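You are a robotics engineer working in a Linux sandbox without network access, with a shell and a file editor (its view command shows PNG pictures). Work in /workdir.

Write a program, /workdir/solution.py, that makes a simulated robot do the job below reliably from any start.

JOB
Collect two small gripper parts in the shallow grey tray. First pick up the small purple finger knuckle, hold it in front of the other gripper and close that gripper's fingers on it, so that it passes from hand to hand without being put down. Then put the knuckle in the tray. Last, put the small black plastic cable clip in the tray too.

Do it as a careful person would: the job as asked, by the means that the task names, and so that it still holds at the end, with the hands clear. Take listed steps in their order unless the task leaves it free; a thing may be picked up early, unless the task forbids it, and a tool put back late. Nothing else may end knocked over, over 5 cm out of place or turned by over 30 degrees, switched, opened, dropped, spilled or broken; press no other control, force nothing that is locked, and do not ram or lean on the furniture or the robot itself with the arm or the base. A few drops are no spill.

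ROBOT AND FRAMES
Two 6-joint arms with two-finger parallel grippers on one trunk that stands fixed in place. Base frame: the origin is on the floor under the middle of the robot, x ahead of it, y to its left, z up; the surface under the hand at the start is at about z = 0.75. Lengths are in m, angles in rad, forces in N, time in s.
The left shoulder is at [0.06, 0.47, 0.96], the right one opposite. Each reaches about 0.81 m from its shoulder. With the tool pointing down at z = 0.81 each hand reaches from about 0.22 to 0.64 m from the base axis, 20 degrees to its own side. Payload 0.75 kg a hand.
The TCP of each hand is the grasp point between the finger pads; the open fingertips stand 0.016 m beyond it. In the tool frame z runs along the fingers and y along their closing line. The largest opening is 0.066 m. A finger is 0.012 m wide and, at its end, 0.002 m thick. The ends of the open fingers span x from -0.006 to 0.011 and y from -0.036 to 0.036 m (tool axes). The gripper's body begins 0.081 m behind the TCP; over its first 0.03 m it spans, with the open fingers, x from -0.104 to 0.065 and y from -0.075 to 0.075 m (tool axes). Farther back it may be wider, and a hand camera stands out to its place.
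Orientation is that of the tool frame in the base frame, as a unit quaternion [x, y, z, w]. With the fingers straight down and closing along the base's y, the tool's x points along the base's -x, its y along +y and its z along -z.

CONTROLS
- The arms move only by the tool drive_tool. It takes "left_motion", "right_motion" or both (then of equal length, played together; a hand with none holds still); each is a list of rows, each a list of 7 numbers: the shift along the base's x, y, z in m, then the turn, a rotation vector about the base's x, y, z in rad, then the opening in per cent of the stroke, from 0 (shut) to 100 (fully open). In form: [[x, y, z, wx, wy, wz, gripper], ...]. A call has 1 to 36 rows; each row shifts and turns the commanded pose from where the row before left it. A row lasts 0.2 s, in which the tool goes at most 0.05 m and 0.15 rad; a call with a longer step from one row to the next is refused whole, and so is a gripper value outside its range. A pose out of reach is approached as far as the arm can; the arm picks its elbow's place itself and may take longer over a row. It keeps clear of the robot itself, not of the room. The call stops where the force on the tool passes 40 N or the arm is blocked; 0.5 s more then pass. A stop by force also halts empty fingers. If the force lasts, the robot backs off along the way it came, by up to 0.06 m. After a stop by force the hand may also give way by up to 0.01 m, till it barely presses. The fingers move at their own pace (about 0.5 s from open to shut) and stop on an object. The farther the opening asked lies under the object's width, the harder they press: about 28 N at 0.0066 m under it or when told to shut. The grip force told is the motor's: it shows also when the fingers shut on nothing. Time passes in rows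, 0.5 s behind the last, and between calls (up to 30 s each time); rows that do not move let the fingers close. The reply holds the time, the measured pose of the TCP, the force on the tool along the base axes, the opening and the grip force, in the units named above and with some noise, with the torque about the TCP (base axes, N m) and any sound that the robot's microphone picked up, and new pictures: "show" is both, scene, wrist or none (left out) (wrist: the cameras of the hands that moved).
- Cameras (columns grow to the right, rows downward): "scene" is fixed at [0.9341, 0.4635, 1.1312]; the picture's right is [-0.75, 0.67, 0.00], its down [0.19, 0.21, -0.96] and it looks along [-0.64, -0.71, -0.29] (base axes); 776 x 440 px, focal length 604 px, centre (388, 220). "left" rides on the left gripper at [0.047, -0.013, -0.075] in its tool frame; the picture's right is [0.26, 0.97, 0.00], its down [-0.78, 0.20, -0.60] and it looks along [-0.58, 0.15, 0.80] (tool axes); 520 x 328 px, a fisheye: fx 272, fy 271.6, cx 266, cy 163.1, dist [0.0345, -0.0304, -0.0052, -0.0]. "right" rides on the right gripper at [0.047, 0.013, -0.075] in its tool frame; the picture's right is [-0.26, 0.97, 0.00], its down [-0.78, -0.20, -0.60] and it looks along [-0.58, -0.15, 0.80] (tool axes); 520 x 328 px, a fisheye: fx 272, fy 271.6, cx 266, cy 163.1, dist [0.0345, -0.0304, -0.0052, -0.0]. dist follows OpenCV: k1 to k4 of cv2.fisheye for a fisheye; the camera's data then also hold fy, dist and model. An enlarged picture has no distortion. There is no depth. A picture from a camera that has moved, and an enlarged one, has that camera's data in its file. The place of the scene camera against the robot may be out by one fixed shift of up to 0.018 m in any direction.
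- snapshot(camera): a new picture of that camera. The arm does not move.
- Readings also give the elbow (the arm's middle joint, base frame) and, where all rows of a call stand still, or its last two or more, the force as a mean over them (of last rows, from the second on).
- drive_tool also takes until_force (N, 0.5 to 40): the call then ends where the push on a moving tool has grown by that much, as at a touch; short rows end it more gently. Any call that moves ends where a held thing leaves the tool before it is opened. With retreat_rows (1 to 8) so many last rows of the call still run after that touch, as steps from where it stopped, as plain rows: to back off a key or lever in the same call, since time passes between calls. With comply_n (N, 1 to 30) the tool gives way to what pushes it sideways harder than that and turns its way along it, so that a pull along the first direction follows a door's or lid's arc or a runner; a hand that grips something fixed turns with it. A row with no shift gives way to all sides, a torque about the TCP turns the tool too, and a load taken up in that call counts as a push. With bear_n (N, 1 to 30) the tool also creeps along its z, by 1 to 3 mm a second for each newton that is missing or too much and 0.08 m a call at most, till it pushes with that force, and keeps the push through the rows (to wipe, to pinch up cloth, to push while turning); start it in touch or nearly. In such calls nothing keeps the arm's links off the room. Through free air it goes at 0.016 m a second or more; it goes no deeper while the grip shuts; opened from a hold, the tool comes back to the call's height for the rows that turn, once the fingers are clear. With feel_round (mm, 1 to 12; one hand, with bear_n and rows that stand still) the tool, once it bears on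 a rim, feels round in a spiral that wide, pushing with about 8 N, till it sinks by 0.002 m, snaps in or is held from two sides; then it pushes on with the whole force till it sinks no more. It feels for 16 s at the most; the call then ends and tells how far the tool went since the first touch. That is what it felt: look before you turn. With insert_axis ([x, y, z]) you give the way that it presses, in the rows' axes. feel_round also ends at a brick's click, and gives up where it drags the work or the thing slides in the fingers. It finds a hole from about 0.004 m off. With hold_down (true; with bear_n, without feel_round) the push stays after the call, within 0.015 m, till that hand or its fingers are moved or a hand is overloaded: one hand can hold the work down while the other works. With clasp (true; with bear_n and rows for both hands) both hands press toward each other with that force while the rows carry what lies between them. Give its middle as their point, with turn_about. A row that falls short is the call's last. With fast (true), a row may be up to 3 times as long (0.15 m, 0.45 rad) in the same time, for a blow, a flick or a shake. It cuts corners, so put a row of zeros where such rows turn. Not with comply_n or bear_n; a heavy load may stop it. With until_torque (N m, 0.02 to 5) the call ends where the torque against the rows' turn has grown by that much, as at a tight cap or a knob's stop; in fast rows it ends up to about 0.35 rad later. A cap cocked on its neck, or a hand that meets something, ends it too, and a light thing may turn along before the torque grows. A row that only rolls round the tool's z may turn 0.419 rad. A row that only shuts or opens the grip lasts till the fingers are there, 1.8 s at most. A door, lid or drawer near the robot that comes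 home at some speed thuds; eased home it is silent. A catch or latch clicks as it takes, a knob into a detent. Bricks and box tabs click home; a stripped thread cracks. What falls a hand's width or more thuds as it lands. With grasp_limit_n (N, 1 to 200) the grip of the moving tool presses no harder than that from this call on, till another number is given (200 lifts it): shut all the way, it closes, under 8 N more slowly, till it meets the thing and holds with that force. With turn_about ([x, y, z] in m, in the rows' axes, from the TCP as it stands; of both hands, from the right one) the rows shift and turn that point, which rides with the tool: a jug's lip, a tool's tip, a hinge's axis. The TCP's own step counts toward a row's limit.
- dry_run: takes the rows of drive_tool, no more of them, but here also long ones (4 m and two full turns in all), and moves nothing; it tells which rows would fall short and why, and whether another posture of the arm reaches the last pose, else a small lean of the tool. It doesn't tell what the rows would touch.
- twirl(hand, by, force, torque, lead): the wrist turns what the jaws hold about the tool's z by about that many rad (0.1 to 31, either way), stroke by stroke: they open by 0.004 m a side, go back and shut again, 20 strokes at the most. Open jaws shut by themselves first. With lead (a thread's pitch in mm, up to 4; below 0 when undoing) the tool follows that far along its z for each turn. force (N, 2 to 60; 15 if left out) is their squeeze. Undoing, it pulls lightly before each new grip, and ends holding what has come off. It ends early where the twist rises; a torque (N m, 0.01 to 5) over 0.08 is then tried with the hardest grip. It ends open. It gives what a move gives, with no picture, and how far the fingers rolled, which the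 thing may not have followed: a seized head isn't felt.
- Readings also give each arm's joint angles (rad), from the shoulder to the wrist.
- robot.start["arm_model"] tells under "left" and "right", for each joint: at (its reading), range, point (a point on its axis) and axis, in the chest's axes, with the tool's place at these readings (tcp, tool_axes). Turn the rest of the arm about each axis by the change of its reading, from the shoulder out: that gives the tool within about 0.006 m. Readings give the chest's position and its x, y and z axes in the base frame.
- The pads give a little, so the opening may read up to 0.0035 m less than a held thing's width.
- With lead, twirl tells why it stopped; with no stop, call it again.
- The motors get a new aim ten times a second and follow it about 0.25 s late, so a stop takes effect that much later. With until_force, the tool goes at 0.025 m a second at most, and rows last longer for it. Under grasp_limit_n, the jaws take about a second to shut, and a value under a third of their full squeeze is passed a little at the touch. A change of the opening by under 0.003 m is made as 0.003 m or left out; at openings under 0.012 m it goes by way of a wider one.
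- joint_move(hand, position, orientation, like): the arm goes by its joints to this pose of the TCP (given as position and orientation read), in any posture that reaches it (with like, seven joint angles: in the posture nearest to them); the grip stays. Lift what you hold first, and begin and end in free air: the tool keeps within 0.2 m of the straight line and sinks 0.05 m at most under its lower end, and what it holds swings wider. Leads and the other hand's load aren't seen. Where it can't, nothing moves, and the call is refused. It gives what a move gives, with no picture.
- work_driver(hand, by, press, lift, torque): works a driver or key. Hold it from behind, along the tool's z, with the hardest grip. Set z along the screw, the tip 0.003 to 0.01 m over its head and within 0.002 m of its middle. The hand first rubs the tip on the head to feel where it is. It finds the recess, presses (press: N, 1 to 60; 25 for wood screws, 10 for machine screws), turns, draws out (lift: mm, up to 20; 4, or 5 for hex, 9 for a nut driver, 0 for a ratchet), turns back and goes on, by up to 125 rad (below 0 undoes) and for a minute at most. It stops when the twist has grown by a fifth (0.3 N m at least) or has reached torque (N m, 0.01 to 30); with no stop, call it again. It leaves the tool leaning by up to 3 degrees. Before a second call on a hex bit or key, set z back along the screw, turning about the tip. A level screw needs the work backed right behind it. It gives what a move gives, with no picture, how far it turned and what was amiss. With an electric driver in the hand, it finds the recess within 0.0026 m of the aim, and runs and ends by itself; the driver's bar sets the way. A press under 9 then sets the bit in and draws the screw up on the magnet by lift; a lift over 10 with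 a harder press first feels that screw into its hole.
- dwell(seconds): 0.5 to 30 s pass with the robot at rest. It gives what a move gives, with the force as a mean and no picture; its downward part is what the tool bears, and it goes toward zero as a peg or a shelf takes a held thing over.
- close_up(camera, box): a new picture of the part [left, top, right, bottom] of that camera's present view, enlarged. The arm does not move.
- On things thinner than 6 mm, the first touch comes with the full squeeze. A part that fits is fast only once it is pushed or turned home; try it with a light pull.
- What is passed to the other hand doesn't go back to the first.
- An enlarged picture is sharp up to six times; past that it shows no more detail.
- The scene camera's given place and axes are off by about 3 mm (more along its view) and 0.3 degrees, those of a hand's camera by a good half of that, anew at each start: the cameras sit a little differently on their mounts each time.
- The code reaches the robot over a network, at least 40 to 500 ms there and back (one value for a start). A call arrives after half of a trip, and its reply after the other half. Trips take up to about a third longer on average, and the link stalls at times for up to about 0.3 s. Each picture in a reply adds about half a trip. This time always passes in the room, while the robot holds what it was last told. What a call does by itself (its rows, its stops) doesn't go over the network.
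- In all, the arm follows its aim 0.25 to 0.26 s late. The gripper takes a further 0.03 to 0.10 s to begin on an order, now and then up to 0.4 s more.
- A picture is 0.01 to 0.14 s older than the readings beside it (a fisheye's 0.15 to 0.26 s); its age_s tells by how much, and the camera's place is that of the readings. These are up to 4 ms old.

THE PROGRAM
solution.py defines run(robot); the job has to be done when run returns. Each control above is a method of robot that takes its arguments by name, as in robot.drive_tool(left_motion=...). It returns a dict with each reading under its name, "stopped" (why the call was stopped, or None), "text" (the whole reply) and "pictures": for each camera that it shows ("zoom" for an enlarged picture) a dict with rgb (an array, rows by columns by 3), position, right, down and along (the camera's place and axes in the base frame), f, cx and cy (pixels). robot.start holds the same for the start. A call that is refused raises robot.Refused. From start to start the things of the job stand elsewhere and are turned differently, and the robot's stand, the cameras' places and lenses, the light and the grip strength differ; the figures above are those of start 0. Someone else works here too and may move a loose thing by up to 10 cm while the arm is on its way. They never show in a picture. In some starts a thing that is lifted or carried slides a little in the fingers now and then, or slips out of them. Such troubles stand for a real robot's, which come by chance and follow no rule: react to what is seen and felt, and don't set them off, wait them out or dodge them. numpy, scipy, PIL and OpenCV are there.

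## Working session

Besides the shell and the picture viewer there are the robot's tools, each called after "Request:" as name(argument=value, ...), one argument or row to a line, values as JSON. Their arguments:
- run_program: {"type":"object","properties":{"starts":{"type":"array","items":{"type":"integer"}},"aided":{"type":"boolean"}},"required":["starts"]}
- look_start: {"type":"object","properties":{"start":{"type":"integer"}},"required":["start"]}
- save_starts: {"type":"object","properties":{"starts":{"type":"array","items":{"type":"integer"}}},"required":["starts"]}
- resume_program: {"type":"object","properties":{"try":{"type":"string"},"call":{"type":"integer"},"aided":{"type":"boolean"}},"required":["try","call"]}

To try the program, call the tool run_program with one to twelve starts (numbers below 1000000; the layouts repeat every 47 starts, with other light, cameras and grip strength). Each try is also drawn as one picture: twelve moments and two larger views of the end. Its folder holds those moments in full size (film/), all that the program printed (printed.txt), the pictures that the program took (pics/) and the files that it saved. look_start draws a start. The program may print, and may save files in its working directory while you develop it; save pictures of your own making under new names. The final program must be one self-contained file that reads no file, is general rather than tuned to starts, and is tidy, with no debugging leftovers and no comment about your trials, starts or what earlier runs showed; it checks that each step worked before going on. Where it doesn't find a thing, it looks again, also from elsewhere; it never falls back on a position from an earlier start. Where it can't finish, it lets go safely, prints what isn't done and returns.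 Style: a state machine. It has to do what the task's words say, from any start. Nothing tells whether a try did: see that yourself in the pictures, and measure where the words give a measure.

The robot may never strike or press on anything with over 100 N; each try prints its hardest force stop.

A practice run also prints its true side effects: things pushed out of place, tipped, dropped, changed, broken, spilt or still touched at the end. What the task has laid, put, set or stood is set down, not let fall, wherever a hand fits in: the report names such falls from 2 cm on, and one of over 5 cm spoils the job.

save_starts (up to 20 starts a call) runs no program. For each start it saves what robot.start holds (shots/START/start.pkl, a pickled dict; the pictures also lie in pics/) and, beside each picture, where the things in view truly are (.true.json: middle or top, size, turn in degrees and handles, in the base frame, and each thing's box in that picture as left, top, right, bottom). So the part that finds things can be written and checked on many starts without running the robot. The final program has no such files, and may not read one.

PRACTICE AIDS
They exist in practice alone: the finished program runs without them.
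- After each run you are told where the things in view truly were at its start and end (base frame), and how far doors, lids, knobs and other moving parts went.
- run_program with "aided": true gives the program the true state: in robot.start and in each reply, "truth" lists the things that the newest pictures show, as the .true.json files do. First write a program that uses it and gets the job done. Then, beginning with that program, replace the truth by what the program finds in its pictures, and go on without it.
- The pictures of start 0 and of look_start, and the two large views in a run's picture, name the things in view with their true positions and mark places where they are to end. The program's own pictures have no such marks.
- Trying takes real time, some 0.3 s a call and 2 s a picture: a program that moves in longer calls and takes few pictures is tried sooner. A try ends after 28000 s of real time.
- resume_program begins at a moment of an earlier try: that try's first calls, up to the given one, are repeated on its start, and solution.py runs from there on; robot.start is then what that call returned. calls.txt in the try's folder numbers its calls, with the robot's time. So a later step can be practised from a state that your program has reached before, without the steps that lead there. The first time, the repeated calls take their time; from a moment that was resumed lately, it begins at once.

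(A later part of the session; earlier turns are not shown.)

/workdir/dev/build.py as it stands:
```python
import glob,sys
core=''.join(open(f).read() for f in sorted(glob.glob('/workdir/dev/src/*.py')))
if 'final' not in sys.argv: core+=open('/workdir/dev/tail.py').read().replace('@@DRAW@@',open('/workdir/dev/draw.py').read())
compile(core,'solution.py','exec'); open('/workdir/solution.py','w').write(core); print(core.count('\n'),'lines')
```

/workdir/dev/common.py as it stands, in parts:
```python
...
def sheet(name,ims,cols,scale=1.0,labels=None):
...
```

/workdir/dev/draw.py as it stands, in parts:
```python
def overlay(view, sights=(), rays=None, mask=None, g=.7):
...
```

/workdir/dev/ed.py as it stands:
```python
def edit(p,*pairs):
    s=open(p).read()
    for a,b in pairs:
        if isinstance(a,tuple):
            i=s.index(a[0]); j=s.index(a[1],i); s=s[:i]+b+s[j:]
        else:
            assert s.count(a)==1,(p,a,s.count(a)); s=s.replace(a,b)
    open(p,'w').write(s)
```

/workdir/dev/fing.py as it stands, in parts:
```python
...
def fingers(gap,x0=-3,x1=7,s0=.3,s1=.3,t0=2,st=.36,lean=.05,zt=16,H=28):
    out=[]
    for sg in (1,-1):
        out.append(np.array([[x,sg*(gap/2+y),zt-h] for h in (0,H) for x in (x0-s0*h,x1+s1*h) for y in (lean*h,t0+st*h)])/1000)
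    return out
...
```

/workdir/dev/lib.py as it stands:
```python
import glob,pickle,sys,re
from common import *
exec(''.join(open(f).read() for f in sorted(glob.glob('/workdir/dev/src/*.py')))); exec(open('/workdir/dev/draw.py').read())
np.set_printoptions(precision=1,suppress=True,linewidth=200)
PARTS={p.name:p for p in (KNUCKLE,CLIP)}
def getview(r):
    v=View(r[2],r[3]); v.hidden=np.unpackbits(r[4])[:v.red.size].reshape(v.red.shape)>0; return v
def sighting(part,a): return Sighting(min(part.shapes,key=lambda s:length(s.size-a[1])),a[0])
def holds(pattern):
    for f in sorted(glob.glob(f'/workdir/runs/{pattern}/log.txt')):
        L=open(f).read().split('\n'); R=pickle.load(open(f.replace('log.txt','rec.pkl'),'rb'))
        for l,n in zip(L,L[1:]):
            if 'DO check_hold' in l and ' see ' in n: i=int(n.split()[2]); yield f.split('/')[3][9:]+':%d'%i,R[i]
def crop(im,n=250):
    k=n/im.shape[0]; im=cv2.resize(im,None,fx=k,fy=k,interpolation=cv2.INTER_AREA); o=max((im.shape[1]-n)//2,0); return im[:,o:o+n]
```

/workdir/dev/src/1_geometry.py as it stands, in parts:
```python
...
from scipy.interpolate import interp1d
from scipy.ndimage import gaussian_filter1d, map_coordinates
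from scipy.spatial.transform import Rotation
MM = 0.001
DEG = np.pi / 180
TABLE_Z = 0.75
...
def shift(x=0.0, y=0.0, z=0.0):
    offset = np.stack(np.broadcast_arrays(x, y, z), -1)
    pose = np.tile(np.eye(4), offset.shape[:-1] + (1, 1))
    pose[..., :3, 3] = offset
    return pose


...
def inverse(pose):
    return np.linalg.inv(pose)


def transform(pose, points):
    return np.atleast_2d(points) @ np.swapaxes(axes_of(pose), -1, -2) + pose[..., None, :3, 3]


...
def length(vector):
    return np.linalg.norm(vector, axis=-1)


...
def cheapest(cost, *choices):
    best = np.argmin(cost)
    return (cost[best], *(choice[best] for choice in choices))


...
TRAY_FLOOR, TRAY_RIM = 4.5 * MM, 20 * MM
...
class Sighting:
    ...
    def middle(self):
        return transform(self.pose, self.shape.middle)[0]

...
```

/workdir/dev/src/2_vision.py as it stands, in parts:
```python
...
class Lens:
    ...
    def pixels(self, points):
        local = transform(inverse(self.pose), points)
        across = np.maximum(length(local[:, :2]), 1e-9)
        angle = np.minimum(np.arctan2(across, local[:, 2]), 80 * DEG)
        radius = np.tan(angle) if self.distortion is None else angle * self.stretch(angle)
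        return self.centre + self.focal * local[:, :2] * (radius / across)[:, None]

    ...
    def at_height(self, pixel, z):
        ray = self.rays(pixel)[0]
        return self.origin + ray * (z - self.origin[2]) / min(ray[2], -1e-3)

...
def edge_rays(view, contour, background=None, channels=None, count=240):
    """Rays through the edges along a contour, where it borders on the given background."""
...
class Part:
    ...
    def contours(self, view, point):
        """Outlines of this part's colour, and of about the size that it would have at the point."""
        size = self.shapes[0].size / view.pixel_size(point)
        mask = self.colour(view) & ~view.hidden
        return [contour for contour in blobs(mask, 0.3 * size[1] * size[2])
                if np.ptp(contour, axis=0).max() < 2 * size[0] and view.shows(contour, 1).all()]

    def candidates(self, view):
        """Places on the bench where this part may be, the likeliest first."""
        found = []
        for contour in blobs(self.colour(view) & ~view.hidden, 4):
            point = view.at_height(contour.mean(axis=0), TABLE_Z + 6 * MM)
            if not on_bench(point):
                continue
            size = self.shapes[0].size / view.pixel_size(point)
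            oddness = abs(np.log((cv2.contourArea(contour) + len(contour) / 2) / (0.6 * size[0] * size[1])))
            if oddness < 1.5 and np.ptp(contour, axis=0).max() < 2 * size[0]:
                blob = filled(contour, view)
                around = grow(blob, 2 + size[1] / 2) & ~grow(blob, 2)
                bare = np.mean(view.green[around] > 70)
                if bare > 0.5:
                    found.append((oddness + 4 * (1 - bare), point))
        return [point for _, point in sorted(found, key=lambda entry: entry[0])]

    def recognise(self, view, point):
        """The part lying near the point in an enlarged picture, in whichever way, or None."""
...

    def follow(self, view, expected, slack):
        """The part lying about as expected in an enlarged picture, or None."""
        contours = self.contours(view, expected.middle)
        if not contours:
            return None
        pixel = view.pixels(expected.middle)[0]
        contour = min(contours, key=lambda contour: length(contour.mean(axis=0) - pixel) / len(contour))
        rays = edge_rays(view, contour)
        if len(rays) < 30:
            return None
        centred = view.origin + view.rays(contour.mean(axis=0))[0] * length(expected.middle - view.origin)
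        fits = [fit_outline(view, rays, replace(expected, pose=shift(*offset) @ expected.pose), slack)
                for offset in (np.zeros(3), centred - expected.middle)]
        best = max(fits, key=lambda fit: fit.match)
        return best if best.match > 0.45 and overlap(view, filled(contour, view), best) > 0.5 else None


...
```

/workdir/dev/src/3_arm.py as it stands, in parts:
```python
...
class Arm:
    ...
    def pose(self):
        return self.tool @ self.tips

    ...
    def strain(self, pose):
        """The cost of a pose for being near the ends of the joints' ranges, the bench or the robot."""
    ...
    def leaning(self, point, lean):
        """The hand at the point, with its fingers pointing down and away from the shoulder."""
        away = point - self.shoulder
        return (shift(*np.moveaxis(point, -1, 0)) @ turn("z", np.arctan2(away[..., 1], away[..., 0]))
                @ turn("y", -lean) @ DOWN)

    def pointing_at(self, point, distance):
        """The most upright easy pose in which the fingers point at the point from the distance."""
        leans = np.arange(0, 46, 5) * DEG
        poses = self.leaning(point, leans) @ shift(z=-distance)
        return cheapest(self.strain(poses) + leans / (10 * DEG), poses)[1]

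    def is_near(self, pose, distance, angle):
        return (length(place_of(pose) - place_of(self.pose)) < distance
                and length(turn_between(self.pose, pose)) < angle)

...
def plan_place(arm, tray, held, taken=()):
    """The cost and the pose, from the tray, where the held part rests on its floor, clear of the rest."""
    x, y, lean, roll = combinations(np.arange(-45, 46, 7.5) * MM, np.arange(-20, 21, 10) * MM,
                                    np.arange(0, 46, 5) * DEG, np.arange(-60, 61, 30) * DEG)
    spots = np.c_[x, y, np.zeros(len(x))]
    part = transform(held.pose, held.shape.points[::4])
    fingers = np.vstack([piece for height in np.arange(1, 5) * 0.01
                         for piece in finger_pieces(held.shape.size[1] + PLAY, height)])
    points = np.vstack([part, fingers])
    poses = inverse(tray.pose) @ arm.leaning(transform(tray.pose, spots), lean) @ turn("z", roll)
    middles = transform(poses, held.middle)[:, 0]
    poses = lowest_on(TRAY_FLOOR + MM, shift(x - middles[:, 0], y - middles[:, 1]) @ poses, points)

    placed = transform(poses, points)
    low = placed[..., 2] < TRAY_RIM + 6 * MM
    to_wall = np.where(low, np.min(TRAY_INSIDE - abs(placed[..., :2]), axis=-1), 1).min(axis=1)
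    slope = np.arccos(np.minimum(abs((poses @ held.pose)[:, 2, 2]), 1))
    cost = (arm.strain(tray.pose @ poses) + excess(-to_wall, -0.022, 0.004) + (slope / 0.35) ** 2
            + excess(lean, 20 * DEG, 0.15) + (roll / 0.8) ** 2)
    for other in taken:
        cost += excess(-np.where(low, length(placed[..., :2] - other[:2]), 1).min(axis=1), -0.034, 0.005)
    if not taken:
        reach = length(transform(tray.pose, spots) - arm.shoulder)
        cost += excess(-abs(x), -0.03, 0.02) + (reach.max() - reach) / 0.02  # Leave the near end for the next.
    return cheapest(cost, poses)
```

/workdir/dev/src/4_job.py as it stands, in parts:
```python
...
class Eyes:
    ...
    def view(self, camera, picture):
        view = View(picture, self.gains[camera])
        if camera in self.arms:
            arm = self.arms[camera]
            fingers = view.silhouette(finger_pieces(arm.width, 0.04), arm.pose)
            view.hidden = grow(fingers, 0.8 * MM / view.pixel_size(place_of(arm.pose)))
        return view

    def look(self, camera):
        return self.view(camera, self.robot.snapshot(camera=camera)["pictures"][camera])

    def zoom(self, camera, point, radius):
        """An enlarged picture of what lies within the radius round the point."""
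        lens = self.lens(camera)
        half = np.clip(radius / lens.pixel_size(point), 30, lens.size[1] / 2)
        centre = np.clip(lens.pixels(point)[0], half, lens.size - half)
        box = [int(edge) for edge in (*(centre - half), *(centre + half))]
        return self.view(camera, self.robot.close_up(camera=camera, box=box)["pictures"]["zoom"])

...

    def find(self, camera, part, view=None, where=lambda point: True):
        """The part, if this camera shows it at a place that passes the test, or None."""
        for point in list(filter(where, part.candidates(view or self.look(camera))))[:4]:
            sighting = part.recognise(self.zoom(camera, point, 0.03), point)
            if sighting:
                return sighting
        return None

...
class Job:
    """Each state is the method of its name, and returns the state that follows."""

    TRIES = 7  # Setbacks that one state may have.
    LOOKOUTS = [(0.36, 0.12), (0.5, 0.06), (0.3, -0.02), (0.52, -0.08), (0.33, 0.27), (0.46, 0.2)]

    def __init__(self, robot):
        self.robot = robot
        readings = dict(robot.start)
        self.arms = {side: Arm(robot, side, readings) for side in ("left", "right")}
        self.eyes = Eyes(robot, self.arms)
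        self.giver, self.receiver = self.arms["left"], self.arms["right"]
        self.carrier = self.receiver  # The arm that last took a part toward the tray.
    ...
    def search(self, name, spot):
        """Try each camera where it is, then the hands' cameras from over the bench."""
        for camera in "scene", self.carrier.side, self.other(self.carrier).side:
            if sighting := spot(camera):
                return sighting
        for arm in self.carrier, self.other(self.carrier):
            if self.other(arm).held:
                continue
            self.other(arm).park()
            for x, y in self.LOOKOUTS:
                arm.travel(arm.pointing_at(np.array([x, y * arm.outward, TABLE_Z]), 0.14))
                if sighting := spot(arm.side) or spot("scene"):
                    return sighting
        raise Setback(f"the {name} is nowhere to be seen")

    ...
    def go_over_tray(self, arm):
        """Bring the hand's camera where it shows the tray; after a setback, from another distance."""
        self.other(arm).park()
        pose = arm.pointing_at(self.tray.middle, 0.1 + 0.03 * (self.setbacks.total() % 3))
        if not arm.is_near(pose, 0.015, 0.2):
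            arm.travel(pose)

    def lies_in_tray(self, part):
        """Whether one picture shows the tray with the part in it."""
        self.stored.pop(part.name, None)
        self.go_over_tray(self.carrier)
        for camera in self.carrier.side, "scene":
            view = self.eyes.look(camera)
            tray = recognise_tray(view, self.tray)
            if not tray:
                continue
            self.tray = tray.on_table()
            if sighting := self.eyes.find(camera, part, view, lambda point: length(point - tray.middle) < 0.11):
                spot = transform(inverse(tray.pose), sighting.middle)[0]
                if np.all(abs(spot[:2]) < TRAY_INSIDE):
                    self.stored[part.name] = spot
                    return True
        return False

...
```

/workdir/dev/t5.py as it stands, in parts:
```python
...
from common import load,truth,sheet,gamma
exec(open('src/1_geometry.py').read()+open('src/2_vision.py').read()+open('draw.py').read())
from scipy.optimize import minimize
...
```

View /workdir/view/t14.jpg

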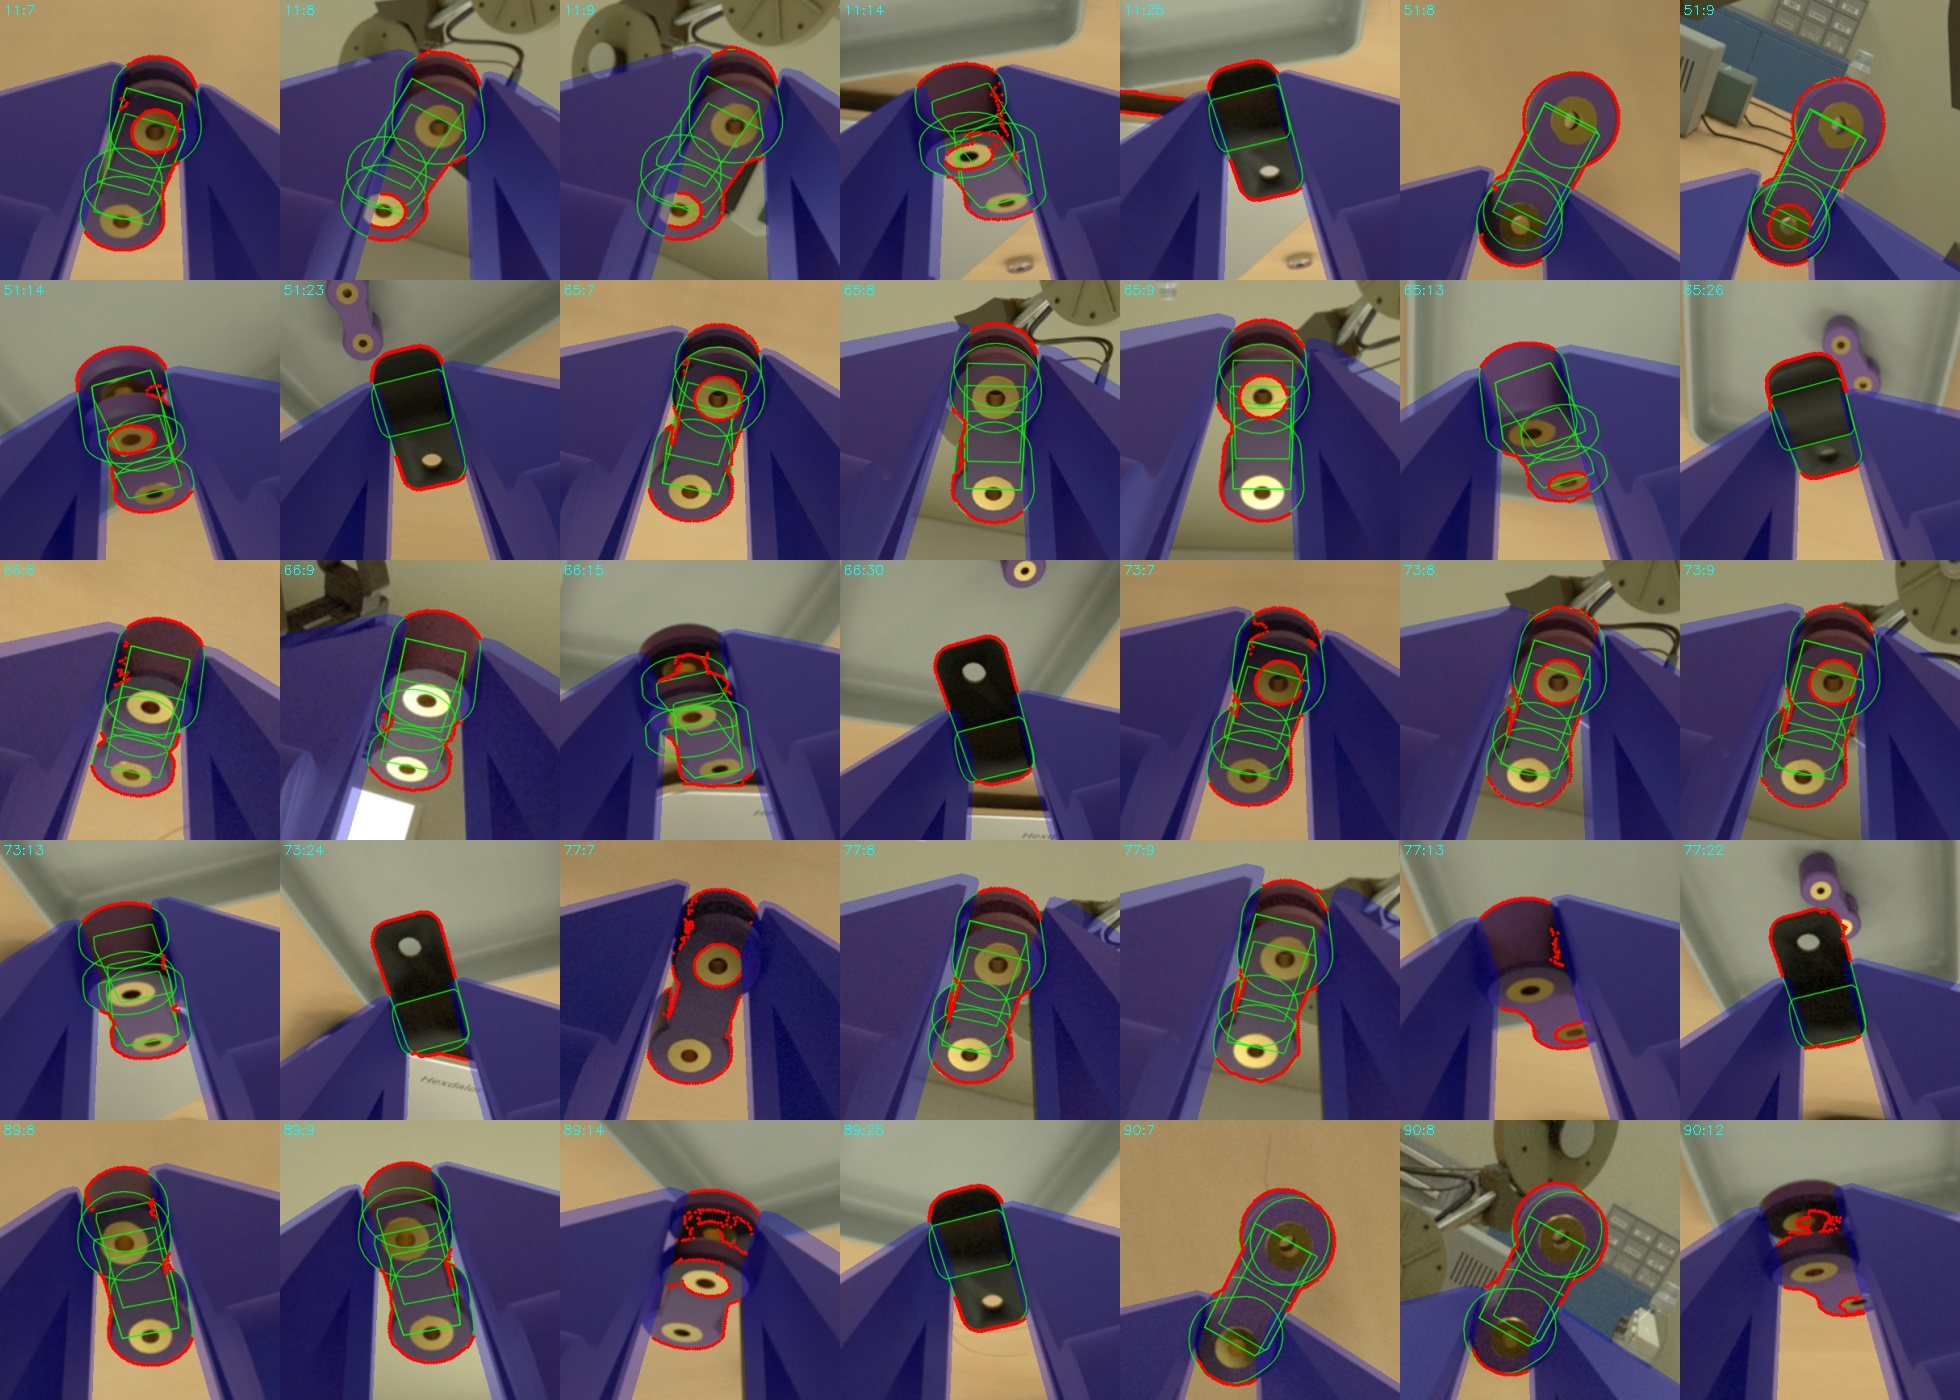

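```bash
cd /workdir/dev && python - <<'EOF'
from ed import edit
edit('src/1_geometry.py',("from scipy.ndimage import gaussian","from scipy.ndimage import binary_fill_holes, gaussian"))
edit('src/2_vision.py',("        mask = self.colour(view) & ~view.hidden\n","        mask = binary_fill_holes(self.colour(view) | view.hidden) & ~view.hidden\n"))
edit('src/3_arm.py',(('    def pointing_at','    def is_near'),'''    def overlooking(self, point, distance):
        """The most upright easy pose in which the hand's camera sees the point past the fingers."""
        leans = np.arange(0, 46, 5) * DEG
        poses = self.leaning(point, leans) @ shift(0.35 * distance, 0, -distance)
        return cheapest(self.strain(poses) + leans / (10 * DEG), poses)[1]

'''),("TRAY_FLOOR + MM","TRAY_FLOOR + 2 * MM"))
edit('src/4_job.py',("arm.pointing_at(np","arm.overlooking(np"),("arm.pointing_at(self.tray.middle, 0.1 + 0.03","arm.overlooking(self.tray.middle, 0.11 + 0.03"),
("[(0.36, 0.12), (0.5, 0.06), (0.3, -0.02), (0.52, -0.08), (0.33, 0.27), (0.46, 0.2)]","[(0.39, 0.08), (0.56, 0.02), (0.32, -0.06), (0.55, -0.12), (0.36, 0.24), (0.54, 0.18)]"),
('''                spot = transform(inverse(tray.pose), sighting.middle)[0]
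''','''                floor_z = tray.pose[2, 3] + TRAY_FLOOR
                point = view.at_height(view.pixels(sighting.middle), floor_z + sighting.shape.middle[2])
                spot = transform(inverse(tray.pose), point)[0]
'''))
EOF
cat > t14.py <<'EOF'
from lib import *
ims=[];lab=[]
for name,r in holds('009*'):
    v=getview(r); part=PARTS[r[1]]; e=sighting(part,r[5][0]); cs=part.contours(v,e.middle)
    rays=np.vstack([edge_rays(v,c) for c in cs]) if cs else None
    s=part.follow(v,e,r[5][1])
    im=overlay(v,[s],None,v.hidden,g=.6)
    if rays is not None:
        for u in v.pixels(v.origin+rays): cv2.circle(im,tuple(np.round(u).astype(int)),2,(255,0,0),-1)
    h=im.shape[0]; w=im.shape[1]; ims.append(crop(im[h//6:-h//6],260)); lab.append(name+(' %.2f d%.1f'%(s.match,1000*length(s.middle-e.middle)) if s else ''))
sheet('t14.jpg',ims[:35],7,labels=lab)
EOF
python t14.py; grep -n "NONE\|STATE" ../runs/009_start66/log.txt | cut -c1-80
```

```text
1:  0.0 STATE survey
6:  0.0 STATE pick_knuckle
23: 41.9 STATE hand_over
50:100.6 STATE place_knuckle
68:132.8 STATE pick_clip
69:132.8   see 20 recognise cable clip NONE (0.0s)
70:132.8   see 21 recognise cable clip NONE (0.7s)
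71:132.8   see 22 recognise cable clip NONE (0.3s)
72:132.8   see 23 recognise cable clip NONE (0.4s)
73:132.8   see 24 recognise cable clip NONE (0.0s)
76:147.3   see 25 recognise cable clip NONE (0.0s)
89:170.8 STATE place_clip
106:205.8   see 34 recognise cable clip NONE (0.0s)
110:205.8 STATE check
117:205.8   see 40 recognise cable clip NONE (0.0s)
```

View /workdir/view/t14.jpg

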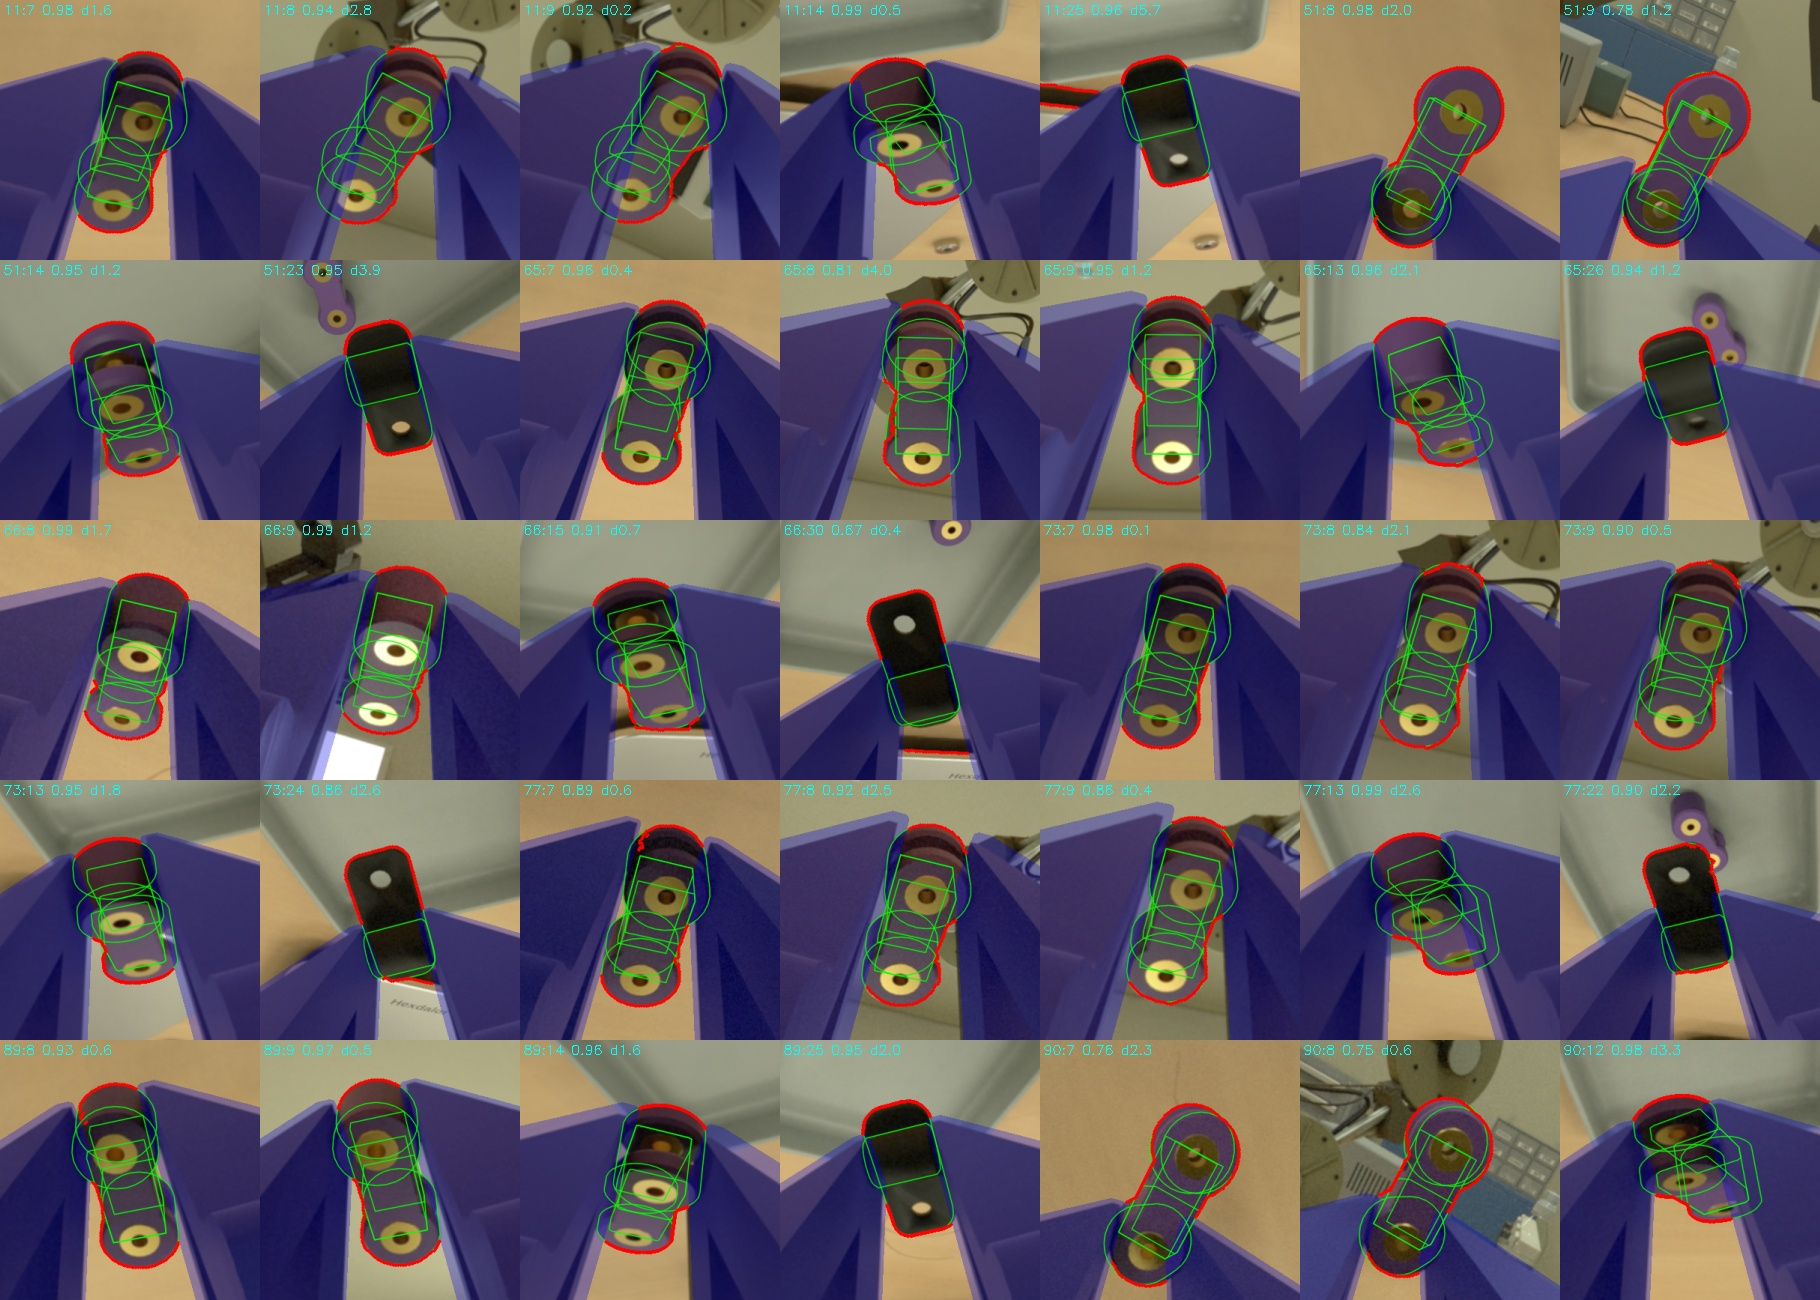

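```bash
cd /workdir/dev && python - <<'EOF'
from ed import edit
edit('src/2_vision.py',('''    def candidates(self, view):
        """Places on the bench where this part may be, the likeliest first."""''','''    def candidates(self, view, surface_z=TABLE_Z):
        """Places on a level surface that show this part's colour and size, the likeliest first."""'''),
("contour.mean(axis=0), TABLE_Z + 6 * MM)","contour.mean(axis=0), surface_z + 6 * MM)"))
edit('src/4_job.py',(('            if sighting := self.eyes.find(camera, part, view','                if np.all(abs(spot'),'''            for point in part.candidates(view, tray.pose[2, 3] + TRAY_FLOOR):
                spot = transform(inverse(tray.pose), point)[0]
'''),
(('    def find(self','    def follow(self'),'''    def find(self, camera, part):
        """The part, if this camera shows it, or None."""
        for point in part.candidates(self.look(camera))[:4]:
            if sighting := part.recognise(self.zoom(camera, point, 0.03), point):
                return sighting
        return None

'''))
EOF
python build.py
```

```text
1278 lines
```

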